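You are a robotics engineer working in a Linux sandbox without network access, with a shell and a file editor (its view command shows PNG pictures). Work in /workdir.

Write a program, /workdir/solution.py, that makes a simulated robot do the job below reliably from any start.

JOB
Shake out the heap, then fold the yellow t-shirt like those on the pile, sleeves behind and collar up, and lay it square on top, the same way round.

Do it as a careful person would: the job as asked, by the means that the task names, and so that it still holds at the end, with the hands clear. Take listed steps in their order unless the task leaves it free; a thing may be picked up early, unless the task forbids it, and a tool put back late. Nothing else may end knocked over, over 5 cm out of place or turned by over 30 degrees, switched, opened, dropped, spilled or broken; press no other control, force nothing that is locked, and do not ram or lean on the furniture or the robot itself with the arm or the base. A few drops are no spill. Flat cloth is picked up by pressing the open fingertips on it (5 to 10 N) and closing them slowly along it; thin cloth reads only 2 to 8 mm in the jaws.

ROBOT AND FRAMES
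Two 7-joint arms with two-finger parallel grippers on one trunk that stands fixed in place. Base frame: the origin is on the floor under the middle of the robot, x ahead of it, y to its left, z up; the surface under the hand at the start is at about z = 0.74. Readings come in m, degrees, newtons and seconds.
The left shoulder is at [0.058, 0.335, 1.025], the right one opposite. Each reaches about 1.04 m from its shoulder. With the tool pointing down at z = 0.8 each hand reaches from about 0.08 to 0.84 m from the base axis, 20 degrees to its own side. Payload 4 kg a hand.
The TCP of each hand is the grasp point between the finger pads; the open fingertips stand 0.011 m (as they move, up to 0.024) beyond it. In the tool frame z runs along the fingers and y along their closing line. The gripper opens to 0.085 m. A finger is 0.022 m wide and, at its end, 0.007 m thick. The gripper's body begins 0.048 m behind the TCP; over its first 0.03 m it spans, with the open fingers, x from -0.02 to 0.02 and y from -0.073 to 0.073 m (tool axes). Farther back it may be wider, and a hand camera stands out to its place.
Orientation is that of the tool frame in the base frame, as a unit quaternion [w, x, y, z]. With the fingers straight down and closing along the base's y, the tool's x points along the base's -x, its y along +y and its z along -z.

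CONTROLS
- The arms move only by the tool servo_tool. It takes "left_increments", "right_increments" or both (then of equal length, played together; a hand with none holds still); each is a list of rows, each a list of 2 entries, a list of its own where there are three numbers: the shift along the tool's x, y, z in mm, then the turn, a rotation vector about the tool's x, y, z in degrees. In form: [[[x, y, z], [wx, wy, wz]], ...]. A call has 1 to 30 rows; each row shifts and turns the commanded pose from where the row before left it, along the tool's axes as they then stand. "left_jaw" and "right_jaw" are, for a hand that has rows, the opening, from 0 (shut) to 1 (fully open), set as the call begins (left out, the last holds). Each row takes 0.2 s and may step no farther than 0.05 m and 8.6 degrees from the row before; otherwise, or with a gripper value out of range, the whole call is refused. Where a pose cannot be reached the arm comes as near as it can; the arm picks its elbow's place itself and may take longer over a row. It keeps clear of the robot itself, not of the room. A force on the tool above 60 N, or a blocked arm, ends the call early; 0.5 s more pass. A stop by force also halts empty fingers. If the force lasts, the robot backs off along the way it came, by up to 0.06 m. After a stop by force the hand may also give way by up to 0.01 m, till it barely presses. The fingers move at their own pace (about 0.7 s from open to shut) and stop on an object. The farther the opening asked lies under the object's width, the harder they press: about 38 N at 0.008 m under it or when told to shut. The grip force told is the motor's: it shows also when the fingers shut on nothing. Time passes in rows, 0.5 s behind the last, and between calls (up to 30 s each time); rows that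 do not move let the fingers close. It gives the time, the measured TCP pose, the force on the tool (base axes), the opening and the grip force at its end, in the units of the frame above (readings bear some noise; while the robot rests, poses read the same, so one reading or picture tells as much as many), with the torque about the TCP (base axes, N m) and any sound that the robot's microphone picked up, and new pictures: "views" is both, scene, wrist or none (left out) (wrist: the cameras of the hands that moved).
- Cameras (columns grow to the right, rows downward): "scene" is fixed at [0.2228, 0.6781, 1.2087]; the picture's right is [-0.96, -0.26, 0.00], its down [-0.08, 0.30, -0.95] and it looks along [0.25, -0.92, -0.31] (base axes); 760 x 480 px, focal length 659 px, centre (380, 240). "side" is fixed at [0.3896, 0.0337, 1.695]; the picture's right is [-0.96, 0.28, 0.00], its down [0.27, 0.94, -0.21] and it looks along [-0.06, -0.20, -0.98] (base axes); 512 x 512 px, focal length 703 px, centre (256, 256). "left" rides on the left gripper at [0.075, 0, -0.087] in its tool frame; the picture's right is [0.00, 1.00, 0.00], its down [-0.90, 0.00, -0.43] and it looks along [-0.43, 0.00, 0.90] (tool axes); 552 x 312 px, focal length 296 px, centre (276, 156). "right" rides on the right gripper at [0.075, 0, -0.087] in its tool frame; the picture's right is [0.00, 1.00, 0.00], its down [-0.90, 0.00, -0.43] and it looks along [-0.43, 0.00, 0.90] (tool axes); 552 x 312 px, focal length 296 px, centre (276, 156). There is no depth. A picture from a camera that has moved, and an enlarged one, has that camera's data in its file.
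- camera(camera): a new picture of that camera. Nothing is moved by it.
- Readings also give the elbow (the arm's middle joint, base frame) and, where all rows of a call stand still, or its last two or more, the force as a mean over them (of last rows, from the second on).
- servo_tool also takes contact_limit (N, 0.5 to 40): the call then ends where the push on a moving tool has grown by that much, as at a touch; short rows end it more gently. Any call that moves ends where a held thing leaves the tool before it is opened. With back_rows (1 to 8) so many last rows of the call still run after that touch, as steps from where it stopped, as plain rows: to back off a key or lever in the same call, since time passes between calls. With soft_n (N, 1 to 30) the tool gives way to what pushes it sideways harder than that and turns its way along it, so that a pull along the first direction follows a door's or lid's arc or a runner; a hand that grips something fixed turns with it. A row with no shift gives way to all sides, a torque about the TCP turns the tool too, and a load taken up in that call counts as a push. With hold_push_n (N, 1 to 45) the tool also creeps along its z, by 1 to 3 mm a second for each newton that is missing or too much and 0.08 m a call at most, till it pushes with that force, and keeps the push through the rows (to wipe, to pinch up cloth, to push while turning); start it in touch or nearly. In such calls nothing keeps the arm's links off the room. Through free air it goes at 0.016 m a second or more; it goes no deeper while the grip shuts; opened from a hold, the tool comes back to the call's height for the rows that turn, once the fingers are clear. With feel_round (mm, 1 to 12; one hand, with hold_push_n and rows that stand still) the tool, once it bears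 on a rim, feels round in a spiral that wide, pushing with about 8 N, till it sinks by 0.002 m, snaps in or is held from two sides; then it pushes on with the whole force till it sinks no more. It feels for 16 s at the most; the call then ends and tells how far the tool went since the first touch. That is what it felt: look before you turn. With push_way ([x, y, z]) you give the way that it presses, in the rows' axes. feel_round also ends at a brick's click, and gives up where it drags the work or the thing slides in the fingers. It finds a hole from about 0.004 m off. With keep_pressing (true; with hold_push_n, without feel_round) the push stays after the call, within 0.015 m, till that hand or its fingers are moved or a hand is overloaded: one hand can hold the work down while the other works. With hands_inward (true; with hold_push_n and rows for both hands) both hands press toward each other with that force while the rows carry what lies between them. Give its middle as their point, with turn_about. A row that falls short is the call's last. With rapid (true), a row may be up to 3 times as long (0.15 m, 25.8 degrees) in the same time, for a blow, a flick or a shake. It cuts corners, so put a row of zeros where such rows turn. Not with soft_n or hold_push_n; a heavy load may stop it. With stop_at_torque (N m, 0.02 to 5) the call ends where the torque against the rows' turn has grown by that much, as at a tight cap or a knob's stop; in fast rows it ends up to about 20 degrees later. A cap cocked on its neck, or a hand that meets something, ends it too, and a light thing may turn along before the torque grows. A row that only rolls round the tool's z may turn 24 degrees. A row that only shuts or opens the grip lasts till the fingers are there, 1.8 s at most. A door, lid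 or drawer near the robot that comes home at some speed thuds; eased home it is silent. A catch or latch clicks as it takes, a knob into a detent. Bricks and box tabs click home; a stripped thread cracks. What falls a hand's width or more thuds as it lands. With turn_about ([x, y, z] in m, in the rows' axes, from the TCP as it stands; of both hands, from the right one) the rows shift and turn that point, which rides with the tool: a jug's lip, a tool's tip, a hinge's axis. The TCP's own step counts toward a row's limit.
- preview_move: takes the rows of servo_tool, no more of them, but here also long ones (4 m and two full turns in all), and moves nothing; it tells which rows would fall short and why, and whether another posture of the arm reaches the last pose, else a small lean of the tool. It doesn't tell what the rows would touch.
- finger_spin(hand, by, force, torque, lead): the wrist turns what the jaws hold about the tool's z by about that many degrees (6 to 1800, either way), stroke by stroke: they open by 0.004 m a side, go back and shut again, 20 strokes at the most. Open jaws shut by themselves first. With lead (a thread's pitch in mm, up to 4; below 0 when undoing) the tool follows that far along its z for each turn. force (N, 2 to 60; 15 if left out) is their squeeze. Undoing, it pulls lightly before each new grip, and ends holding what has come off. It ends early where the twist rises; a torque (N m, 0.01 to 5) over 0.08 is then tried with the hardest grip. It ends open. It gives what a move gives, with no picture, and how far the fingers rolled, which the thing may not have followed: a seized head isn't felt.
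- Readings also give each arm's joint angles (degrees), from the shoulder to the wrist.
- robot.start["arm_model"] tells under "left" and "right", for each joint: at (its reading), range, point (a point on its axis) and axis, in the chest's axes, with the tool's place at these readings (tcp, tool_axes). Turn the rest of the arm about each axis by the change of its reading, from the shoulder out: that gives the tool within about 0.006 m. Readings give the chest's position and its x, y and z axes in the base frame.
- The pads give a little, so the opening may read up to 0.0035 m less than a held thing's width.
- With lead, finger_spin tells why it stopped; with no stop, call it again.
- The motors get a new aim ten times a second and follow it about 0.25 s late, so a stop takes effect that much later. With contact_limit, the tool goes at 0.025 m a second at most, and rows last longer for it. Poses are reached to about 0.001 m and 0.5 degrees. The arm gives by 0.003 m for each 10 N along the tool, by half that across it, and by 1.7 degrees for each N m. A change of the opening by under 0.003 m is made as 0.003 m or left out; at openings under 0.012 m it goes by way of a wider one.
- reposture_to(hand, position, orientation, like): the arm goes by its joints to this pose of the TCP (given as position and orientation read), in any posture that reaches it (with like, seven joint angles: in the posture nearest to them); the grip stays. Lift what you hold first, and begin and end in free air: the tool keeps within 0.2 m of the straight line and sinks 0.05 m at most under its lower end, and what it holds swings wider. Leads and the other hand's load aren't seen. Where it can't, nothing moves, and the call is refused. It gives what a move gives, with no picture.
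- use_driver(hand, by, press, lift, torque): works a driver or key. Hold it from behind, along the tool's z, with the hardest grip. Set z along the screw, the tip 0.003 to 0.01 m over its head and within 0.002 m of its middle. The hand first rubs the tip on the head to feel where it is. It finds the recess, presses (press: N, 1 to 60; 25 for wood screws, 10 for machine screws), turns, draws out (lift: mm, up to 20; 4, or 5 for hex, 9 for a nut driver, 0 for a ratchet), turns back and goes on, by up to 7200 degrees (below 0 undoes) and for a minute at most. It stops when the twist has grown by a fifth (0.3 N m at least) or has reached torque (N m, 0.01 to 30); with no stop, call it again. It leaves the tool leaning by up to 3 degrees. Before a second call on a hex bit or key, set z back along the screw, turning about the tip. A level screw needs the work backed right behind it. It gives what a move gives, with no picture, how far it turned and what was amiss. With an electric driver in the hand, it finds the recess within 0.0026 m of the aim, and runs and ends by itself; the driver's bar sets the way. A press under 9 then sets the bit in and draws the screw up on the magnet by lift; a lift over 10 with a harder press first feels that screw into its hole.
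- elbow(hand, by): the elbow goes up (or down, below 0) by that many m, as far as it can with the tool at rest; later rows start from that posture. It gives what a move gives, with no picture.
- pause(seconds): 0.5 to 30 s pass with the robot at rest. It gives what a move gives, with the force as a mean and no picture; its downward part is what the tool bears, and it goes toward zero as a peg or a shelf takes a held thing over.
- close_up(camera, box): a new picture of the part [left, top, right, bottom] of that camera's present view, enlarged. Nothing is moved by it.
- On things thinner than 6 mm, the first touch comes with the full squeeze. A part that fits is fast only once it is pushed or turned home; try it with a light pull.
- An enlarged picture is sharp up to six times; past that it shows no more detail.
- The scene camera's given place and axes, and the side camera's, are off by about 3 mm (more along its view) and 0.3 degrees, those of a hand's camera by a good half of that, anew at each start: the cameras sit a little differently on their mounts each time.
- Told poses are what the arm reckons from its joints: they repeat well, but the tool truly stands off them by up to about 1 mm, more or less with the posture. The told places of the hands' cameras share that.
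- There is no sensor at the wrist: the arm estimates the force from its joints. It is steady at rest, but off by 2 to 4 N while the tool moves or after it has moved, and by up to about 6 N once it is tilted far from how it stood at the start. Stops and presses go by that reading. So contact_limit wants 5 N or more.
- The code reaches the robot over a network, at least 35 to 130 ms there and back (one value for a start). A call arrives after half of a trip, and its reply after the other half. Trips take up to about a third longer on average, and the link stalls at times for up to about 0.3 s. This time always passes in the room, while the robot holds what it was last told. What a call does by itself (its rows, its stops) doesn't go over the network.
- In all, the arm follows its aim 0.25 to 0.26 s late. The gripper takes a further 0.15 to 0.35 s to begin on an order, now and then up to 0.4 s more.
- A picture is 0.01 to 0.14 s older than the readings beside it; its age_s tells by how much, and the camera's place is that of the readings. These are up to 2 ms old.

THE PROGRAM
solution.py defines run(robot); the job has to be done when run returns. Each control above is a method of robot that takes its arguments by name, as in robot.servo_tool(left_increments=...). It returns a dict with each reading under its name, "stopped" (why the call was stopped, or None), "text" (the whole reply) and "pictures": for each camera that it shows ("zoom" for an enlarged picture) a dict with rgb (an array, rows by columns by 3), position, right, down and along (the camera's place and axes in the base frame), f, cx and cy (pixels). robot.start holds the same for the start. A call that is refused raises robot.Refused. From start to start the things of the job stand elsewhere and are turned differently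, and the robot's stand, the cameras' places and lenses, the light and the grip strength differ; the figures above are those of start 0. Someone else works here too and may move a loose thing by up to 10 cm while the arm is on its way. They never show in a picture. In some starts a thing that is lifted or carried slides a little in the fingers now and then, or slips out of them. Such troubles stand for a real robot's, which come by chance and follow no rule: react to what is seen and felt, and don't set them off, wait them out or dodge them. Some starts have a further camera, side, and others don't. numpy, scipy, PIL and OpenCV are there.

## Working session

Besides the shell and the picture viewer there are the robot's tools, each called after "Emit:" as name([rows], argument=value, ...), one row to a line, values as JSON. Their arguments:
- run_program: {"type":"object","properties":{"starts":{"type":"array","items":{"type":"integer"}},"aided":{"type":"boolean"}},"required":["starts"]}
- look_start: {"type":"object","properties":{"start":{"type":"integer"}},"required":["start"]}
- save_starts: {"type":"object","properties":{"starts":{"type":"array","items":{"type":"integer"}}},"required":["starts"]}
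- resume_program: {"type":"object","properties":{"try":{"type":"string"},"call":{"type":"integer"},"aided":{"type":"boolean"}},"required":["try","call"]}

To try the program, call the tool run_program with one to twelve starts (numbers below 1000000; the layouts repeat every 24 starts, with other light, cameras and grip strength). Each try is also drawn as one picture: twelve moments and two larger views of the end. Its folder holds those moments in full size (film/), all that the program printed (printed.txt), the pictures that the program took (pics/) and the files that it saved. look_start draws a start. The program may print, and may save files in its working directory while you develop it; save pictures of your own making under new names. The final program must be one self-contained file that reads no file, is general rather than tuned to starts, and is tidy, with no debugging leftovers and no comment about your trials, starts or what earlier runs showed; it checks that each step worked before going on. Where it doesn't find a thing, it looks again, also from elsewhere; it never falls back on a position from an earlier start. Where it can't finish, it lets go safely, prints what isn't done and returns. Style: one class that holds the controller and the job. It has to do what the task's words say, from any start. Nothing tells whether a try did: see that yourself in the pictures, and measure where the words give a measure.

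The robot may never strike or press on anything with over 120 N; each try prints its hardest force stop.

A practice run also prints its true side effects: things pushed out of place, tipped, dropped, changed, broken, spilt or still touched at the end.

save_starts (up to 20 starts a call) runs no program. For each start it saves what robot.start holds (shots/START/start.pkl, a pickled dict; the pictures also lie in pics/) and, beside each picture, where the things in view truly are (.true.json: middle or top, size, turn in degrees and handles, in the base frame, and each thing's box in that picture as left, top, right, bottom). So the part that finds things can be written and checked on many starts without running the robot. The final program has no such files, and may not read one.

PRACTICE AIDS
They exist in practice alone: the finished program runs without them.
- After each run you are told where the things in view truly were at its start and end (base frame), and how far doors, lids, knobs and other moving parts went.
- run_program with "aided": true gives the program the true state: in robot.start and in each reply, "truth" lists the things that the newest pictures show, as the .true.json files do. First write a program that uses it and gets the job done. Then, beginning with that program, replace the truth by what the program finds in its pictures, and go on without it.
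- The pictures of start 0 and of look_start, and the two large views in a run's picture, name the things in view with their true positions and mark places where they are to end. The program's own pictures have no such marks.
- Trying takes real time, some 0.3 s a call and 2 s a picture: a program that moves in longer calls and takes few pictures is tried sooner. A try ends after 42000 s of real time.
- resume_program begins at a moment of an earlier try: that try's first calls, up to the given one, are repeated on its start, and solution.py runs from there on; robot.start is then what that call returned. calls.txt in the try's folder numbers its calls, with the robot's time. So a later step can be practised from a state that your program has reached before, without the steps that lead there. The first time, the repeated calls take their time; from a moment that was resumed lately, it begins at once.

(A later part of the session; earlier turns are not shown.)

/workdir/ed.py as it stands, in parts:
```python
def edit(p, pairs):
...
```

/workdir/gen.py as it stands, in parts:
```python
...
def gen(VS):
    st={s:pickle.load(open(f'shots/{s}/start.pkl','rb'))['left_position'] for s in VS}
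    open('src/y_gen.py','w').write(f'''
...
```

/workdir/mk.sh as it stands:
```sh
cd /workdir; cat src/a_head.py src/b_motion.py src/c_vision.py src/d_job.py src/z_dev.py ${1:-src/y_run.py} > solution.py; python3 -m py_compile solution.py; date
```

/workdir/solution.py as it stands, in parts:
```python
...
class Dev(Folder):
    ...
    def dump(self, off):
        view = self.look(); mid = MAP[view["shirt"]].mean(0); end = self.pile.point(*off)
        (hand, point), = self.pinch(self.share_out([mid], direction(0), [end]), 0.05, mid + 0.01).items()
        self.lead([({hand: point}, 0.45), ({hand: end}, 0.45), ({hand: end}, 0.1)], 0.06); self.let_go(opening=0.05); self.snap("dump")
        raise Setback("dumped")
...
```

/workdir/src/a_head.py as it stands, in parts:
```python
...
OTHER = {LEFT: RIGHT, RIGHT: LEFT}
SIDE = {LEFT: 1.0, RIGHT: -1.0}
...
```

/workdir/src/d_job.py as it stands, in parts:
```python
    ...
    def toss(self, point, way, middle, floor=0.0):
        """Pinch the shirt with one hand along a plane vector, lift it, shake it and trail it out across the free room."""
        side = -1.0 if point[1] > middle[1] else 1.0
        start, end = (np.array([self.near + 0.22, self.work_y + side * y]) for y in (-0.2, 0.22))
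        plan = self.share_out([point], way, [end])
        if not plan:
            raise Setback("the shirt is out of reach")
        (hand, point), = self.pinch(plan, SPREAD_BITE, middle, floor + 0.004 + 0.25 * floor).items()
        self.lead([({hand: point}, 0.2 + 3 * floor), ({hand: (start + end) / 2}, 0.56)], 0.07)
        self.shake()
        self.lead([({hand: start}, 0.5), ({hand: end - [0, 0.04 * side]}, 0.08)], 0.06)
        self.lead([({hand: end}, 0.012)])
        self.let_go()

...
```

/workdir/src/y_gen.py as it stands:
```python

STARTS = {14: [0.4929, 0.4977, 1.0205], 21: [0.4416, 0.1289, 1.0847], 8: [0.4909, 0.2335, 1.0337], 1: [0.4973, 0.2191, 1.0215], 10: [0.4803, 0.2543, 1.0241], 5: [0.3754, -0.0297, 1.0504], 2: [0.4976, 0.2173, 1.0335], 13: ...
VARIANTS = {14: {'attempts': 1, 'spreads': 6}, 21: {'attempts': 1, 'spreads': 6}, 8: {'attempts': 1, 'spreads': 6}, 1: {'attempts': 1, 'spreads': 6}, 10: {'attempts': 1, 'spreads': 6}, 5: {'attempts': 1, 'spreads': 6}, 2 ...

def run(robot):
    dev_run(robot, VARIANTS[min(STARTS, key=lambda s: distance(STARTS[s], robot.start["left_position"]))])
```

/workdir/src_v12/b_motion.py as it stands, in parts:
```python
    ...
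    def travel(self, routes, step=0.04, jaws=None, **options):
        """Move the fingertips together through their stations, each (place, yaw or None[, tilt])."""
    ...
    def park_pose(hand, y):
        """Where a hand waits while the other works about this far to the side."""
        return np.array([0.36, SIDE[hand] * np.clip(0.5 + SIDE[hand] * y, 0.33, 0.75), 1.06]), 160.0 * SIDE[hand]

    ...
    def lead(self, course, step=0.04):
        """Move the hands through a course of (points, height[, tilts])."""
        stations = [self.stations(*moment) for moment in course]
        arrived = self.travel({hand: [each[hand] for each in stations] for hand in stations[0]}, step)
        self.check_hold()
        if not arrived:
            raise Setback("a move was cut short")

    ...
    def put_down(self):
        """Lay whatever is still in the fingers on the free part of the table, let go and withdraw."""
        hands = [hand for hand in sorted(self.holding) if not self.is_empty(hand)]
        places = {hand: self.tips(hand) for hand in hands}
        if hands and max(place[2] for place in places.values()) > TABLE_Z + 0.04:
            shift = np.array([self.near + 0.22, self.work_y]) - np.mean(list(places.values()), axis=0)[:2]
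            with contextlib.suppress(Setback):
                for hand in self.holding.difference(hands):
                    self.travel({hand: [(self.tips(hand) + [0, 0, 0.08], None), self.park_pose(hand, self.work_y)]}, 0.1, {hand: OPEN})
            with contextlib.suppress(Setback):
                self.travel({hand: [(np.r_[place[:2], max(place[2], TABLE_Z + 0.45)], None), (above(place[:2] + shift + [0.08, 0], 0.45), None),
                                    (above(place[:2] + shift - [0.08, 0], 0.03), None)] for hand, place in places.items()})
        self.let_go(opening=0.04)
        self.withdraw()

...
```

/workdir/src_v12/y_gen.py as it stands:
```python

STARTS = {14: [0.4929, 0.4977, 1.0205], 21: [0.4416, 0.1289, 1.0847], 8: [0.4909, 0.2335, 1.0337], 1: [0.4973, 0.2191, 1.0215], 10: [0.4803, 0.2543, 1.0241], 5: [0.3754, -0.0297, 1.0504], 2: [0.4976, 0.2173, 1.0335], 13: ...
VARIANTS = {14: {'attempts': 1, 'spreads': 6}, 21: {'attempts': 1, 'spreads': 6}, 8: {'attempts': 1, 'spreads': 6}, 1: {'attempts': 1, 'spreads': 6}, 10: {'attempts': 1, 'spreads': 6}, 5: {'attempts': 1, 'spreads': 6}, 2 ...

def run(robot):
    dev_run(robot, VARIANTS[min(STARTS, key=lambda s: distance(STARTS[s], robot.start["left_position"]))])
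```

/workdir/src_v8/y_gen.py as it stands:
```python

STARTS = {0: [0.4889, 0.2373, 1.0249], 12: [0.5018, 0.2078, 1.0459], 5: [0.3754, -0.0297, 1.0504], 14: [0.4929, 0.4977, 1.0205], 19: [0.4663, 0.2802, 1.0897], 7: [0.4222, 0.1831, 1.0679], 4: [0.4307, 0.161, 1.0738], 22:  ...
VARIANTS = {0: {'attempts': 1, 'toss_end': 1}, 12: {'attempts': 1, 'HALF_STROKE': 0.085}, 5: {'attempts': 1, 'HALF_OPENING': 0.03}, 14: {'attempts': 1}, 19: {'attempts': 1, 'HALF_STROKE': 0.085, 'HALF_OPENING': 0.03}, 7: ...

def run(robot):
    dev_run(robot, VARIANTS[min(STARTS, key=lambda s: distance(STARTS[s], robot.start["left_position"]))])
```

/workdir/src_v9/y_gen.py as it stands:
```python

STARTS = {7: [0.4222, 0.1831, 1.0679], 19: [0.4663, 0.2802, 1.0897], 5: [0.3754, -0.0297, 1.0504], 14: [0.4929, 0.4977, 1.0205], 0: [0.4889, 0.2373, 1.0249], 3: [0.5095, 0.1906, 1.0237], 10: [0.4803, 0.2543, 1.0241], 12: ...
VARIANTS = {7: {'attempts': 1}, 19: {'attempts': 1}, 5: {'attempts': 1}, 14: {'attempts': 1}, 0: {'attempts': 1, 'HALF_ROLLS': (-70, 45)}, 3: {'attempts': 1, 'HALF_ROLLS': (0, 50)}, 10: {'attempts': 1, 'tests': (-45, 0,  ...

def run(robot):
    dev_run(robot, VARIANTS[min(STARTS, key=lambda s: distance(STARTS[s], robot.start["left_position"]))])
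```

```bash
cd /workdir; grep -A14 "NOTE clear_pile" /tmp/mock/6/log.txt | cut -c1-200; head -3 /tmp/mock/6/log.txt | cut -c1-200; grep "NOTE 0" /tmp/mock/6/log.txt | head -2
```

```text
[   10  18.6] NOTE clear_pile
[   10  20.0] #18 servo_tool rows=4 {'rapid': True} | l 0.3080 0.1150 1.3408 E 0.06 0.34 1.40 F 0.0 0.0 0.0 w 85.0 | r 0.3600 -0.3850 1.0840 E 0.06 -0.34 1.40 F 0.0 0.0 0.0 w 85.0 
[   10  20.8] #19 servo_tool rows=1 {'views': 'wrist'} | l 0.3080 0.1150 1.3408 E 0.06 0.34 1.40 F 0.0 0.0 0.0 w 85.0 
[   10  20.8] PINCH {'r': ([0.477, -0.297], 0, 0)}
[   10  22.2] #20 servo_tool rows=4 {'rapid': True} | l 0.3600 0.3300 1.0840 E 0.06 0.34 1.40 F 0.0 0.0 0.0 w 85.0 | r 0.4769 -0.2974 0.9293 E 0.06 -0.34 1.40 F 0.0 0.0 0.0 w 30.0 
[   10  23.6] #21 servo_tool rows=4 {} | r 0.4769 -0.2974 0.8293 E 0.06 -0.34 1.40 F 0.0 0.0 0.0 w 30.0 
[   10  24.8] #22 servo_tool rows=3 {'hold_push_n': 7.0} | r 0.4769 -0.2974 0.8293 E 0.06 -0.34 1.40 F 0.0 0.0 0.0 w 30.0 
[   10  25.8] #23 servo_tool rows=2 {'hold_push_n': 7.0} | r 0.4769 -0.2974 0.8293 E 0.06 -0.34 1.40 F 0.0 0.0 0.0 w 3.0 
[   10  25.8] NOTE held [0.003]  (0)
[   11  28.8] #24 servo_tool rows=12 {'rapid': True} | r 0.4232 0.0800 1.3217 E 0.06 -0.34 1.40 F 0.0 0.0 0.0 w 3.0 
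[   11  30.2] #25 servo_tool rows=4 {'rapid': True} | r 0.4232 0.0800 1.3217 E 0.06 -0.34 1.40 F 0.0 0.0 0.0 w 3.0 
[   11  30.2] PRINT Attempt 2 did not come off: the arms would meet
[   11  34.2] #26 servo_tool rows=17 {} | r 0.3500 0.0777 0.7940 E 0.06 -0.34 1.40 F 0.0 0.0 0.0 w 3.0 
[   11  35.2] #27 servo_tool rows=2 {} | r 0.3500 0.0777 0.7940 E 0.06 -0.34 1.40 F 0.0 0.0 0.0 w 40.0 
[   11  36.8] #28 servo_tool rows=5 {} | r 0.3500 0.0777 0.8840 E 0.06 -0.34 1.40 F 0.0 0.0 0.0 w 40.0 
[    0   0.0] #1 reposture_to rows=0 {'hand': 'right'} 
[    0   0.0] #2 reposture_to rows=0 {'hand': 'left'} 
[    0   1.4] #3 servo_tool rows=4 {'rapid': True} | l 0.3600 0.3300 1.0840 E 0.06 0.34 1.40 F 0.0 0.0 0.0 w 85.0 | r 0.4080 -0.4550 1.1723 E 0.06 -0.34 1.40 F 0.0 0.0 0.0 w 85.0 
[    8   4.0] NOTE 0.21 0.782 -0.534 0.538 R([ 0.457 -0.295] -7.0 L0.186 W0.174) 0.789 0.078 R([0.465 0.098] -135.0 L0.385 W0.285) [-135, -145, -150, -155, -160, 135, 165, -170, 170, -140, 175, 180, -175]
```

```bash
cd /workdir; python3 - <<'E'
from ed import edit
edit('src/d_job.py',[
('''        self.lead([({hand: point}, 0.2 + 3 * floor)''','''        self.travel({OTHER[hand]: [self.park_pose(OTHER[hand], self.work_y - 0.2 * SIDE[hand])]}, 0.1)
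        self.lead([({hand: point}, 0.2 + 3 * floor)'''),
])
edit('src/b_motion.py',[('for hand in self.holding.difference(hands):','for hand in set(HANDS).difference(hands):')])
E
sh mk.sh; export V="{'dump':(0,0),'ATTEMPTS':2}"; sh mk_run.sh 0 1 2 3 4 5 6 7 8 9 10 11 & sh mk_run2.sh 12 13 14 15 16 17 18 19 20 21 22 23; wait
```

```text
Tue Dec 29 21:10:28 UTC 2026
12 ok 140 -135 7 gap 0.029 (5, 'right') wall -0.038 2 0:0 0:15 0:0/0:0 0:0/0:0 0:0/0:0 0:0/0:0 0:0/0:0  PRINT Attempt 1 did not come off: dumped BY None draw 0.08 0 
13 ok 139 -135 14 gap 0.039 (5, 'right') wall 0.001 6 0:0 0:0 0:0/0:0 0:0/0:0 0:0/0:0 0:0/0:0 0:0/0:0  PRINT Attempt 1 did not come off: dumped BY None draw 0.02 0 
14 ok 164 160 4 gap 0.005 (2, 'right') wall -0.041 2 0:0 0:0 30:45/0:6 0:0 0:0 0:0 0:0 0:18/0:0 0:0/0:21  PRINT Attempt 1 did not come off: dumped BY None draw 0.12 4 
15 ok 140 -135 5 gap 0.038 (2, 'right') wall -0.021 6 0:0 0:0 0:0/0:0 0:0/0:0 0:0/0:0 0:0/0:0 0:0/0:0  PRINT Attempt 1 did not come off: dumped BY None draw 0.1 0 
16 ok 141 -145 8 gap 0.037 (2, 'right') wall -0.03 3 0:0 0:0 0:0/0:0 0:0/-10:18 0:0/0:0 0:0/0:0 0:0/0:0  PRINT Attempt 1 did not come off: dumped BY None draw 0.12 0 
17 ok 140 -135 3 gap 0.024 (5, 'right') wall -0.035 2 0:0 0:0 0:0/0:0 0:0/0:0 0:0/0:0 0:0/0:0 0:0/0:0  PRINT Attempt 1 did not come off: dumped BY None draw 0.04 0 
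18 ok 140 -135 5 gap 0.029 (5, 'right') wall -0.053 2 0:0 0:24 0:0/0:0 0:0/0:12 0:0/0:0 0:0/0:0 0:0/0:0  PRINT Attempt 1 did not come off: dumped BY None draw 0.08 0 
19 ok 140 -145 4 gap 0.034 (2, 'right') wall -0.03 3 0:0 20:27 0:6/0:0 0:0/0:18 0:0/0:0 0:0/0:0 0:0/0:0  PRINT Attempt 1 did not come off: dumped BY None draw 0.12 0 
20 ok 140 -135 4 gap 0.028 (5, 'right') wall -0.04 3 0:0 0:0 0:0/0:0 0:0/0:0 0:0/0:0 0:0/0:0 0:0/0:0  PRINT Attempt 1 did not come off: dumped BY None draw 0.1 0 
21 ok 139 -135 14 gap 0.043 (0, 'right') wall -0.006 6 0:0 0:0 0:0/0:0 0:0/0:0 0:0/0:0 0:0/0:0 0:0/0:0  PRINT Attempt 1 did not come off: dumped BY None draw 0.04 0 
22 ok 139 -135 12 gap 0.027 (5, 'right') wall -0.014 3 0:0 0:0 0:0/0:0 0:0/0:18 0:0/0:0 0:0/0:0 0:0/0:0  PRINT Attempt 1 did not come off: dumped BY None draw 0.12 0 
23 ok 140 -135 11 gap 0.029 (1, 'right') wall -0.027 2 0:0 0:0 0:0/0:0 0:0/0:0 0:0/0:0 0:0/0:0 0:0/0:0  PRINT Attempt 1 did not come off: dumped BY None draw 0.06 0 
0 ok 140 -135 9 gap 0.024 (5, 'right') wall -0.017 2 0:0 0:9 0:0/0:0 0:0/0:0 0:0/0:0 0:0/0:0 0:0/0:0  PRINT Attempt 1 did not come off: dumped BY None draw 0.02 0 
1 ok 140 -135 13 gap 0.024 (5, 'right') wall -0.02 2 0:0 0:0 0:0/0:0 0:0/0:0 0:0/0:0 0:0/0:0 0:0/0:0  PRINT Attempt 1 did not come off: dumped BY None draw 0.04 0 
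2 ok 141 -135 11 gap 0.029 (1, 'right') wall -0.052 2 0:0 0:0 0:0/0:0 0:0/0:12 0:0/0:0 0:0/0:0 0:0/0:0  PRINT Attempt 1 did not come off: dumped BY None draw 0.12 0 
3 ok 141 -135 5 gap 0.024 (5, 'right') wall -0.053 2 0:0 0:0 0:0/0:0 0:0/0:12 0:0/0:0 0:0/0:0 0:0/0:0  PRINT Attempt 1 did not come off: dumped BY None draw 0.12 0 
4 ok 140 -145 4 gap 0.035 (2, 'right') wall -0.032 3 0:0 10:21 0:3/0:0 0:0/0:21 0:0/0:0 0:0/0:0 0:0/0:0  PRINT Attempt 1 did not come off: dumped BY None draw 0.12 0 
5 ok 142 145 12 gap 0.028 (6, 'left') wall -0.036 4 0:0 0:0 0:0/0:0 0:0/0:0 0:0/10:24 0:0/0:0 0:0/0:0  PRINT Attempt 1 did not come off: dumped BY None draw 0.12 0 
6 ok 140 -135 13 gap 0.024 (5, 'right') wall -0.012 2 0:0 0:0 0:0/0:0 0:0/0:0 0:0/0:0 0:0/0:0 0:0/0:0  PRINT Attempt 1 did not come off: dumped BY None draw 0.02 0 
7 ok 141 -145 4 gap 0.034 (2, 'right') wall -0.029 3 0:0 10:21 0:9/0:0 0:0/0:18 0:3/0:0 0:0/0:0 0:0/0:0  PRINT Attempt 1 did not come off: dumped BY None draw 0.12 0 
8 ok 140 -135 4 gap 0.024 (5, 'right') wall -0.053 2 0:0 20:21 0:0/0:0 0:0/0:15 0:0/0:0 0:0/0:0 0:0/0:0  PRINT Attempt 1 did not come off: dumped BY None draw 0.12 0 
9 ok 139 -135 12 gap 0.039 (2, 'right') wall -0.013 3 0:0 0:0 0:0/0:0 0:0/0:18 0:0/0:0 0:0/0:0 0:0/0:0  PRINT Attempt 1 did not come off: dumped BY None draw 0.12 0 
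10 ok 140 -135 7 gap 0.04 (2, 'right') wall -0.004 6 0:0 0:0 0:0/0:0 0:0/0:0 0:0/0:0 0:0/0:0 0:0/0:0  PRINT Attempt 1 did not come off: dumped BY None draw 0.1 0 
11 ok 142 -135 14 gap 0.043 (6, 'left') wall -0.014 6 0:0 0:0 0:0/0:0 0:0/0:0 0:0/0:0 0:0/0:0 0:0/0:0  PRINT Attempt 1 did not come off: dumped BY None draw 0.04 0 
```

```bash
cd /workdir; python3 - <<'E'
import pickle
from gen import gen
V={s:{'ATTEMPTS':2,'short':1} for s in (206,208,219,220,223,204,211,214,216,222,207,212)}
V[216]['dump']=(0,0); V[222]['dump']=(0.0,0.1); V[207]['slip']=(2,('left','right')); V[212]['slip']=(2,('right',))
gen(V); pickle.dump(V,open('/tmp/V.pkl','wb'))
E
sh mk.sh src/y_gen.py; tail -5 solution.py | cut -c1-200
```

```text
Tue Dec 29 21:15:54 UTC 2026
STARTS = {206: [0.5029, 0.46, 1.0352], 208: [0.4253, 0.1746, 1.0756], 219: [0.5201, 0.1576, 1.0288], 220: [0.4294, 0.1651, 1.1069], 223: [0.4803, 0.2548, 1.0441], 204: [0.4111, 0.206, 1.0927], 211: [0
VARIANTS = {206: {'ATTEMPTS': 2, 'short': 1}, 208: {'ATTEMPTS': 2, 'short': 1}, 219: {'ATTEMPTS': 2, 'short': 1}, 220: {'ATTEMPTS': 2, 'short': 1}, 223: {'ATTEMPTS': 2, 'short': 1}, 204: {'ATTEMPTS': 

def run(robot):
    dev_run(robot, VARIANTS[min(STARTS, key=lambda s: distance(STARTS[s], robot.start["left_position"]))])
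```

Emit:
run_program(starts=[206,208,219,220,223,204,211,214,216,222,207,212], aided=true)

```text
start 206: the program ran to its end; ended at 542 s after 234 calls; force stops 0; side effects: none; picture: runs/022_start206/film.png
truly, at the start (base frame, m): yellow t-shirt middle [0.655, 0.341, 0.774], its own corners (two of the hem, then the upper outer ends) [[0.554, 0.315, 0.742], [0.649, 0.309, 0.741], [0.734, 0.284, 0.743], [0.615, 0.436, 0.741]], the middle of its top edge [0.751, 0.388, 0.751], 23% lying open; folded yellow t-shirt middle [0.659, 0.026, 0.778], turned -114.0 degrees; folded yellow t-shirt middle [0.659, 0.027, 0.758], turned -116.0 degrees; pile board middle [0.663, 0.026, 0.744], turned -115.0 degrees
truly, at the end (base frame, m): yellow t-shirt middle [0.656, 0.354, 0.744], its own corners (two of the hem, then the upper outer ends) [[0.877, 0.44, 0.749], [0.81, 0.173, 0.742], [0.553, 0.228, 0.741], [0.592, 0.539, 0.741]], the middle of its top edge [0.487, 0.397, 0.742], 92% lying open
)
                           ^^^^^^^^^^^^^^^^^^^^^^^
<run_path>.GiveUp: stopped

start 208: the program ran to its end; ended at 204 s after 86 calls; force stops 0; side effects: none; picture: runs/022_start208/film.png
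truly, at the start (base frame, m): yellow t-shirt middle [0.627, 0.001, 0.774], its own corners (two of the hem, then the upper outer ends) [[0.529, -0.034, 0.742], [0.624, -0.031, 0.741], [0.711, -0.048, 0.743], [0.578, 0.092, 0.741]], the middle of its top edge [0.718, 0.057, 0.751], 23% lying open; folded yellow t-shirt middle [0.557, -0.315, 0.778], turned -99.0 degrees; folded yellow t-shirt middle [0.559, -0.313, 0.758], turned -100.0 degrees; pile board middle [0.56, -0.314, 0.744], turned -99.0 degrees
truly, at the end (base frame, m): yellow t-shirt middle [0.544, -0.315, 0.803], its own corners (two of the hem, then the upper outer ends) [[0.603, -0.318, 0.799], [0.602, -0.366, 0.798], [0.571, -0.337, 0.798], [0.596, -0.302, 0.808]], the middle of its top edge [0.639, -0.325, 0.79], 28% lying open; folded yellow t-shirt middle [0.557, -0.315, 0.778], turned -99.0 degrees; folded yellow t-shirt middle [0.559, -0.313, 0.758], turned -100.0 degrees; pile board middle [0.56, -0.314, 0.744], turned -99.0 degrees

start 219: the program ran to its end; ended at 455 s after 192 calls; force stops 0; side effects: none; picture: runs/022_start219/film.png
truly, at the start (base frame, m): yellow t-shirt middle [0.531, 0.027, 0.774], its own corners (two of the hem, then the upper outer ends) [[0.428, 0.01, 0.742], [0.522, -0.005, 0.741], [0.604, -0.037, 0.743], [0.499, 0.125, 0.741]], the middle of its top edge [0.63, 0.065, 0.751], 23% lying open; folded yellow t-shirt middle [0.631, -0.268, 0.778], turned -111.0 degrees; folded yellow t-shirt middle [0.631, -0.268, 0.758], turned -113.0 degrees; pile board middle [0.635, -0.268, 0.744], turned -112.0 degrees
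truly, at the end (base frame, m): yellow t-shirt middle [0.562, 0.148, 0.745], its own corners (two of the hem, then the upper outer ends) [[0.612, 0.377, 0.742], [0.8, 0.188, 0.755], [0.593, 0.003, 0.741], [0.426, 0.209, 0.741]], the middle of its top edge [0.434, 0.027, 0.742], 91% lying open; folded yellow t-shirt middle [0.631, -0.268, 0.778], turned -111.0 degrees; folded yellow t-shirt middle [0.631, -0.268, 0.758], turned -113.0 degrees; pile board middle [0.635, -0.268, 0.744], turned -112.0 degrees
)
                           ^^^^^^^^^^^^^^^^^^^^^^^
<run_path>.GiveUp: stopped

start 220: the program ran to its end; ended at 209 s after 86 calls; force stops 0; side effects: none; picture: runs/022_start220/film.png
truly, at the start (base frame, m): yellow t-shirt middle [0.555, 0.062, 0.774], its own corners (two of the hem, then the upper outer ends) [[0.453, 0.084, 0.742], [0.535, 0.036, 0.741], [0.601, -0.024, 0.743], [0.561, 0.166, 0.741]], the middle of its top edge [0.662, 0.062, 0.751], 23% lying open; folded yellow t-shirt middle [0.566, -0.266, 0.778], turned -95.0 degrees; folded yellow t-shirt middle [0.569, -0.263, 0.758], turned -96.0 degrees; pile board middle [0.57, -0.264, 0.744], turned -95.0 degrees
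truly, at the end (base frame, m): yellow t-shirt middle [0.562, -0.264, 0.802], its own corners (two of the hem, then the upper outer ends) [[0.619, -0.263, 0.8], [0.61, -0.291, 0.799], [0.627, -0.315, 0.792], [0.601, -0.244, 0.798]], the middle of its top edge [0.661, -0.265, 0.79], 29% lying open; folded yellow t-shirt middle [0.566, -0.266, 0.778], turned -95.0 degrees; folded yellow t-shirt middle [0.569, -0.263, 0.758], turned -96.0 degrees; pile board middle [0.57, -0.264, 0.744], turned -95.0 degrees

start 223: the program ran to its end; ended at 227 s after 91 calls; force stops 0; side effects: none; picture: runs/022_start223/film.png
truly, at the start (base frame, m): yellow t-shirt middle [0.578, 0.077, 0.774], its own corners (two of the hem, then the upper outer ends) [[0.476, 0.099, 0.742], [0.558, 0.051, 0.741], [0.623, -0.009, 0.743], [0.585, 0.181, 0.741]], the middle of its top edge [0.685, 0.077, 0.751], 23% lying open; folded yellow t-shirt middle [0.592, -0.201, 0.778], turned -105.0 degrees; folded yellow t-shirt middle [0.594, -0.2, 0.758], turned -106.0 degrees; pile board middle [0.596, -0.2, 0.744], turned -105.0 degrees
truly, at the end (base frame, m): yellow t-shirt middle [0.583, -0.197, 0.802], its own corners (two of the hem, then the upper outer ends) [[0.651, -0.195, 0.798], [0.624, -0.222, 0.801], [0.624, -0.238, 0.798], [0.624, -0.174, 0.797]], the middle of its top edge [0.678, -0.221, 0.79], 28% lying open; folded yellow t-shirt middle [0.592, -0.201, 0.778], turned -105.0 degrees; folded yellow t-shirt middle [0.594, -0.2, 0.758], turned -106.0 degrees; pile board middle [0.596, -0.2, 0.744], turned -105.0 degrees

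start 204: the program ran to its end; ended at 522 s after 222 calls; force stops 0; side effects: none; picture: runs/022_start204/film.png
truly, at the start (base frame, m): yellow t-shirt middle [0.544, 0.018, 0.774], its own corners (two of the hem, then the upper outer ends) [[0.441, 0.001, 0.742], [0.535, -0.014, 0.741], [0.617, -0.046, 0.743], [0.512, 0.116, 0.741]], the middle of its top edge [0.643, 0.056, 0.751], 23% lying open; folded yellow t-shirt middle [0.538, -0.252, 0.778], turned -91.0 degrees; folded yellow t-shirt middle [0.542, -0.25, 0.758], turned -93.0 degrees; pile board middle [0.542, -0.251, 0.744], turned -92.0 degrees
truly, at the end (base frame, m): yellow t-shirt middle [0.336, 0.101, 0.753], its own corners (two of the hem, then the upper outer ends) [[0.407, 0.105, 0.742], [0.325, -0.118, 0.748], [0.343, 0.14, 0.776], [0.394, 0.283, 0.755]], the middle of its top edge [0.349, 0.228, 0.768], 29% lying open
 the pile")
<run_path>.GiveUp: the shirt does not lie neatly folded on the pile

start 211: the program ran to its end; ended at 247 s after 101 calls; force stops 0; side effects: none; picture: runs/022_start211/film.png
truly, at the start (base frame, m): yellow t-shirt middle [0.64, 0.095, 0.774], its own corners (two of the hem, then the upper outer ends) [[0.537, 0.106, 0.742], [0.623, 0.067, 0.741], [0.694, 0.014, 0.743], [0.636, 0.198, 0.741]], the middle of its top edge [0.747, 0.105, 0.751], 22% lying open; folded yellow t-shirt middle [0.636, -0.222, 0.778], turned -103.0 degrees; folded yellow t-shirt middle [0.638, -0.22, 0.758], turned -105.0 degrees; pile board middle [0.64, -0.221, 0.744], turned -104.0 degrees
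truly, at the end (base frame, m): yellow t-shirt middle [0.629, -0.224, 0.803], its own corners (two of the hem, then the upper outer ends) [[0.687, -0.226, 0.797], [0.669, -0.264, 0.798], [0.667, -0.292, 0.794], [0.681, -0.211, 0.8]], the middle of its top edge [0.722, -0.254, 0.79], 28% lying open; folded yellow t-shirt middle [0.636, -0.222, 0.778], turned -103.0 degrees; folded yellow t-shirt middle [0.638, -0.22, 0.758], turned -105.0 degrees; pile board middle [0.64, -0.221, 0.744], turned -104.0 degrees

start 214: the program ran to its end; ended at 219 s after 87 calls; force stops 0; side effects: none; picture: runs/022_start214/film.png
truly, at the start (base frame, m): yellow t-shirt middle [0.604, -0.056, 0.774], its own corners (two of the hem, then the upper outer ends) [[0.5, -0.064, 0.742], [0.592, -0.087, 0.741], [0.671, -0.126, 0.743], [0.581, 0.045, 0.741]], the middle of its top edge [0.706, -0.027, 0.751], 23% lying open; folded yellow t-shirt middle [0.661, -0.295, 0.778], turned -93.0 degrees; folded yellow t-shirt middle [0.664, -0.293, 0.758], turned -94.0 degrees; pile board middle [0.664, -0.294, 0.744], turned -93.0 degrees
truly, at the end (base frame, m): yellow t-shirt middle [0.647, -0.294, 0.802], its own corners (two of the hem, then the upper outer ends) [[0.716, -0.303, 0.798], [0.695, -0.319, 0.797], [0.691, -0.347, 0.802], [0.698, -0.289, 0.798]], the middle of its top edge [0.744, -0.289, 0.79], 28% lying open; folded yellow t-shirt middle [0.661, -0.295, 0.778], turned -93.0 degrees; folded yellow t-shirt middle [0.664, -0.293, 0.758], turned -94.0 degrees; pile board middle [0.664, -0.294, 0.744], turned -93.0 degrees

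start 216: the program ran to its end; ended at 465 s after 197 calls; force stops 0; side effects: none; picture: runs/022_start216/film.png
truly, at the start (base frame, m): yellow t-shirt middle [0.451, -0.044, 0.774], its own corners (two of the hem, then the upper outer ends) [[0.349, -0.066, 0.742], [0.444, -0.076, 0.741], [0.528, -0.104, 0.743], [0.415, 0.053, 0.741]], the middle of its top edge [0.549, -0.001, 0.751], 23% lying open; folded yellow t-shirt middle [0.44, -0.271, 0.778], turned -115.0 degrees; folded yellow t-shirt middle [0.439, -0.27, 0.758], turned -116.0 degrees; pile board middle [0.444, -0.271, 0.744], turned -116.0 degrees
truly, at the end (base frame, m): yellow t-shirt middle [0.437, -0.275, 0.802], its own corners (two of the hem, then the upper outer ends) [[0.508, -0.267, 0.805], [0.482, -0.334, 0.799], [0.46, -0.306, 0.804], [0.484, -0.284, 0.802]], the middle of its top edge [0.516, -0.319, 0.79], 30% lying open
 the pile")
<run_path>.GiveUp: the shirt does not lie neatly folded on the pile

start 222: the program ran to its end; ended at 367 s after 154 calls; force stops 0; side effects: none; picture: runs/022_start222/film.png
truly, at the start (base frame, m): yellow t-shirt middle [0.513, 0.025, 0.774], its own corners (two of the hem, then the upper outer ends) [[0.417, -0.015, 0.742], [0.511, -0.007, 0.741], [0.599, -0.019, 0.743], [0.459, 0.114, 0.741]], the middle of its top edge [0.6, 0.086, 0.751], 23% lying open; folded yellow t-shirt middle [0.457, -0.295, 0.778], turned -97.0 degrees; folded yellow t-shirt middle [0.459, -0.293, 0.758], turned -98.0 degrees; pile board middle [0.461, -0.294, 0.744], turned -97.0 degrees
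truly, at the end (base frame, m): yellow t-shirt middle [0.359, 0.056, 0.748], its own corners (two of the hem, then the upper outer ends) [[0.518, 0.224, 0.752], [0.549, -0.048, 0.753], [0.305, -0.119, 0.741], [0.295, 0.238, 0.741]], the middle of its top edge [0.271, 0.02, 0.742], 73% lying open
 the pile")
<run_path>.GiveUp: the shirt does not lie neatly folded on the pile

start 207: the program ran to its end; ended at 256 s after 105 calls; force stops 0; side effects: none; picture: runs/022_start207/film.png
truly, at the start (base frame, m): yellow t-shirt middle [0.471, 0.064, 0.774], its own corners (two of the hem, then the upper outer ends) [[0.367, 0.06, 0.742], [0.458, 0.034, 0.741], [0.536, -0.009, 0.743], [0.452, 0.166, 0.741]], the middle of its top edge [0.575, 0.089, 0.751], 23% lying open; folded yellow t-shirt middle [0.585, -0.197, 0.778], turned -75.0 degrees; folded yellow t-shirt middle [0.587, -0.19, 0.758], turned -77.0 degrees; pile board middle [0.588, -0.194, 0.744], turned -76.0 degrees
truly, at the end (base frame, m): yellow t-shirt middle [0.714, -0.159, 0.781], its own corners (two of the hem, then the upper outer ends) [[0.699, -0.103, 0.744], [0.702, -0.209, 0.749], [0.733, -0.231, 0.75], [0.702, -0.116, 0.741]], the middle of its top edge [0.766, -0.124, 0.742], 20% lying open
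 the pile")
<run_path>.GiveUp: the shirt does not lie neatly folded on the pile

start 212: the program ran to its end; ended at 411 s after 176 calls; force stops 0; side effects: none; picture: runs/022_start212/film.png
truly, at the start (base frame, m): yellow t-shirt middle [0.587, 0.012, 0.774], its own corners (two of the hem, then the upper outer ends) [[0.491, -0.028, 0.742], [0.585, -0.02, 0.741], [0.673, -0.032, 0.743], [0.533, 0.101, 0.741]], the middle of its top edge [0.674, 0.073, 0.751], 23% lying open; folded yellow t-shirt middle [0.472, -0.19, 0.778], turned -89.0 degrees; folded yellow t-shirt middle [0.476, -0.187, 0.758], turned -90.0 degrees; pile board middle [0.476, -0.188, 0.744], turned -89.0 degrees
truly, at the end (base frame, m): yellow t-shirt middle [0.52, 0.213, 0.745], its own corners (two of the hem, then the upper outer ends) [[0.557, 0.456, 0.743], [0.757, 0.257, 0.749], [0.541, 0.04, 0.751], [0.374, 0.242, 0.741]], the middle of its top edge [0.4, 0.084, 0.742], 92% lying open; folded yellow t-shirt middle [0.472, -0.19, 0.778], turned -89.0 degrees; folded yellow t-shirt middle [0.476, -0.187, 0.758], turned -90.0 degrees; pile board middle [0.476, -0.188, 0.744], turned -89.0 degrees
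)
                           ^^^^^^^^^^^^^^^^^^^^^^^
<run_path>.GiveUp: stopped
```

```bash
cd /workdir; python3 eo.py '022_*'; python3 fw.py '022_*'; for d in runs/022_*; do grep -H "PRINT\|NOTE clear\|NOTE flat\|NOTE square" $d/log.txt | sed 's/runs.022_//; s/.log.txt//' | cut -c1-140; done; N=1 python3 ba.py '022_*'
```

```text
022_start204     1     1     0   -12    -9    87    -4    93  -102    89  -104   195   193 {}
022_start206     4     0    -1    -8     2    88     4    97   -95   114  -103   193   217 {}
022_start208     2    -1    -0   -13    -2    83     3    95  -101    85   -98   196   183 {}
022_start211     3     3    -1    -6    -4    91   -12   103   -99    83   -88   202   171 {}
022_start214     1    -1    -0   -14     0    83    10    91  -104   100   -89   195   189 {}
022_start216     4    -1    -0    -1    -5    89   -11   103   -91    92  -107   193   200 {}
022_start219     3    -1    -3   -12     8    83    19    91  -103    99   -83   195   181 {}
022_start220     4     3    -0    -4     2    95     9   105   -95   104   -88   200   191 {}
022_start223     5     1    -1   -10     2    88     3   102   -96    91   -88   198   179 {}
               pAl   pAs pTurn   cAl   cAs   nAl   nAs   top   bot  left right   len   wid
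mean           3.0   0.5  -0.7  -8.8  -0.6  87.3   2.3  97.9 -98.4  95.2 -94.2 196.3 189.5
sd             1.3   1.6   0.8   4.1   4.7   3.9   9.6   5.2   4.3   9.3   8.5   2.9  12.7
022_204 sW0.162 pW0.160                grips 5.6 7.3  top L 91 R106 low L 80 R 95 F sun  11  -8 turn   1 over 18
022_206 sW0.185 pW0.196                grips 6.1 6.8  top L114 R103 low L 97 R104 F sun   9   8 turn   1 over 28
022_208 sW0.172 pW0.170                grips 6.7 7.8  top L 87 R 97 low L 83 R 87 T sun   9   2 turn   2 over 10
022_211 sW0.158 pW0.157                grips 6.8 8.4  top L 82 R 91 low L 78 R 84 T sun  19   6 turn  -6 over  9
022_214 sW0.161 pW0.163                grips 6.8 8.0  top L101 R 91 low L 83 R 84 T sun   4  11 turn   5 over 14
022_216 sW0.168 pW0.170                grips 6.6 7.4  top L 93 R106 low L 91 R 91 F sun  19  -4 turn  -5 over 19
022_219 sW0.157 pW0.158                grips 6.7 6.1  top L103 R 81 low L 91 R 81 F sun   3  24 turn   1 over 16
022_220 sW0.171 pW0.165                grips 7.6 6.9  top L101 R 91 low L 83 R 84 T sun  19  11 turn   5 over 14
022_223 sW0.160 pW0.158                grips 5.9 7.0  top L 92 R 91 low L 79 R 83 T sun  11   2 turn   1 over  8
start204:[ 2239 105.7] NOTE flat R([0.518 0.169] -136.6 L0.384 W0.285) call 41
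start204:[ 4715 217.1] NOTE square False sun [ 0.011 -0.008] turn 0.508 waves 1.022 over 0.018
start204:[ 4718 217.1] PRINT Attempt 1 did not come off: the shirt does not lie neatly on the pile
start204:[ 4743 226.2] NOTE clear_pile
start204:[ 5529 268.0] NOTE cleared
start204:[10691 516.4] PRINT Attempt 2 did not come off: the shirt does not come to lie flat
start206:[ 2022 105.5] NOTE flat R([0.66  0.346] 168.8 L0.388 W0.285) call 40
start206:[ 4919 241.6] NOTE square False sun [0.009 0.008] turn 0.641 waves 1.037 over 0.028
start206:[ 4923 241.6] PRINT Attempt 1 did not come off: the shirt does not lie neatly on the pile
start206:[ 4948 250.7] NOTE clear_pile
start206:[ 5611 289.9] NOTE cleared
start206:[10257 541.2] NOTE flat R([0.662 0.352] 165.3 L0.390 W0.286) call 234
start207:[ 2237 110.0] NOTE flat R([0.516 0.189] -142.7 L0.388 W0.285) call 41
start207:[ 4445 212.5] PRINT Attempt 1 did not come off: the cloth is not in the fingers
start207:[ 4485 226.4] NOTE clear_pile
start207:[ 4529 236.9] NOTE cleared
start207:[ 4579 252.2] PRINT Attempt 2 did not come off: the shirt is not to be seen on the table
start208:[ 2057 104.1] NOTE flat R([0.607 0.172] -143.2 L0.387 W0.278) call 40
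start208:[ 4270 203.7] NOTE square True sun [0.009 0.002] turn 2.07 waves 0.993 over 0.01
start211:[ 2227 111.2] NOTE flat R([0.61  0.191] -143.6 L0.385 W0.279) call 41
start211:[ 2906 145.2] PRINT Looking at the side anew: a move was cut short
start211:[ 4912 245.6] NOTE square True sun [0.019 0.006] turn -5.936 waves 1.029 over 0.009
start212:[ 2029 105.8] NOTE flat R([0.521 0.229] -134.2 L0.390 W0.288) call 41
start212:[ 4116 196.4] PRINT Attempt 1 did not come off: the cloth is not in the fingers
start212:[ 4558 217.4] NOTE clear_pile
start212:[ 4586 223.5] NOTE cleared
start212:[ 7963 411.0] NOTE flat R([0.526 0.218] -132.9 L0.394 W0.288) call 176
start214:[ 2237 110.6] NOTE flat R([0.587 0.113] -131.0 L0.386 W0.287) call 41
start214:[ 4978 218.2] NOTE square True sun [0.004 0.011] turn 5.427 waves 1.066 over 0.014
start216:[  891  50.7] PRINT Attempt 1 did not come off: dumped
start216:[  923  58.4] NOTE clear_pile
start216:[ 2022  99.6] NOTE cleared
start216:[ 7306 350.9] NOTE flat R([0.462 0.153] -145.9 L0.387 W0.289) call 149
start216:[ 9496 455.9] NOTE square False sun [ 0.019 -0.004] turn -5.168 waves 1.022 over 0.019
start216:[ 9499 455.9] PRINT Attempt 2 did not come off: the shirt does not lie neatly on the pile
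start219:[ 2088 105.9] NOTE flat R([0.574 0.146] -134.5 L0.388 W0.287) call 41
start219:[ 4446 210.8] NOTE square False sun [0.003 0.024] turn 0.804 waves 1.08 over 0.016
start219:[ 4450 210.8] PRINT Attempt 1 did not come off: the shirt does not lie neatly on the pile
start219:[ 4473 219.1] NOTE clear_pile
start219:[ 5373 259.3] NOTE cleared
start219:[ 5805 294.0] PRINT Shaking out anew: the cloth is not in the fingers
start219:[ 8405 454.2] NOTE flat R([0.57  0.148] -135.4 L0.389 W0.286) call 192
start220:[ 2449 101.0] NOTE flat R([0.62 0.19] -141.7 L0.386 W0.285) call 40
start220:[ 4926 207.8] NOTE square True sun [0.019 0.011] turn 4.949 waves 1.033 over 0.014
start222:[ 1035  53.6] PRINT Attempt 1 did not come off: dumped
start222:[ 1088  61.9] NOTE clear_pile
start222:[ 1906 103.9] NOTE cleared
start222:[ 6778 361.1] PRINT Attempt 2 did not come off: the shirt does not come to lie flat
start223:[ 2274 105.2] NOTE flat R([0.62  0.207] -142.8 L0.391 W0.286) call 41
start223:[ 4879 225.8] NOTE square True sun [0.011 0.002] turn 0.702 waves 1.036 over 0.008
```

View /workdir/v/m.png

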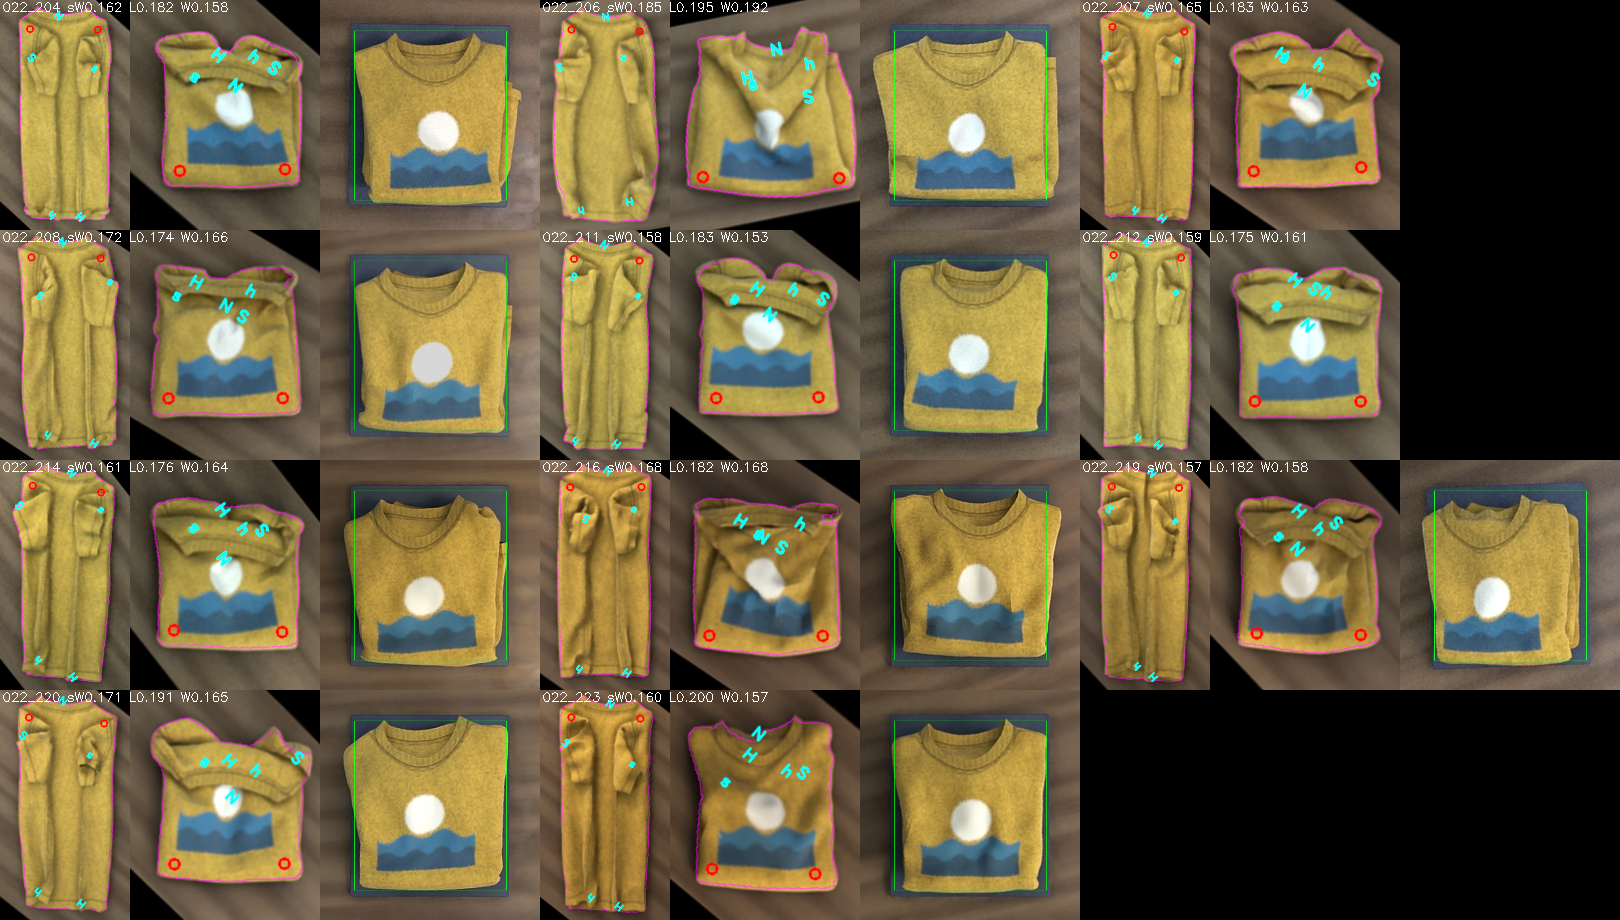

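```bash
cd /workdir; ls; wc -l src/*.py; ls runs | tail -30
```

```text
__pycache__
ba.py
base.py
cp.py
cr.py
ds.py
e16.py
e17.py
e18.py
e18b.py
ed.py
eo.py
exp1.py
exp2.py
exp3.py
exp4.py
fl.py
fw.py
g1.py
gen.py
gp.py
hc.py
hd.py
hf.py
hs.py
kin.py
m.py
mk.sh
mk_mock.py
mk_mock2.py
mk_run.sh
mk_run2.sh
mm.py
mock.py
mont.py
mv.py
off.py
ortho.py
pf.py
pf2.py
pics
pk.py
po.py
pr.py
runs
sf.py
shots
sk.py
solution.py
src
src_v1
src_v10
src_v11
src_v12
src_v2
src_v3
src_v4
src_v5
src_v6
src_v7
src_v8
src_v9
st.py
start0
stp.py
strip.py
sw.py
sy.py
t1.py
t10.py
t11.py
t12.py
t13.py
t14.py
t15.py
t16.py
t17.py
t18.py
t19.py
t2.py
t3.py
t4.py
t5.py
t6.py
t7.py
t8.py
t9.py
tl.py
v
  241 src/a_head.py
  321 src/b_motion.py
  259 src/c_vision.py
  349 src/d_job.py
   13 src/x_exp.py
   10 src/y_final.py
    6 src/y_gen.py
    3 src/y_run.py
  135 src/z_dev.py
 1337 total
019_start20
019_start21
019_start23
019_start5
019_start6
019_start8
020_start1
020_start10
020_start11
020_start13
020_start14
020_start17
020_start18
020_start2
020_start21
020_start5
020_start8
020_start9
022_start204
022_start206
022_start207
022_start208
022_start211
022_start212
022_start214
022_start216
022_start219
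022_start220
022_start222
022_start223
```

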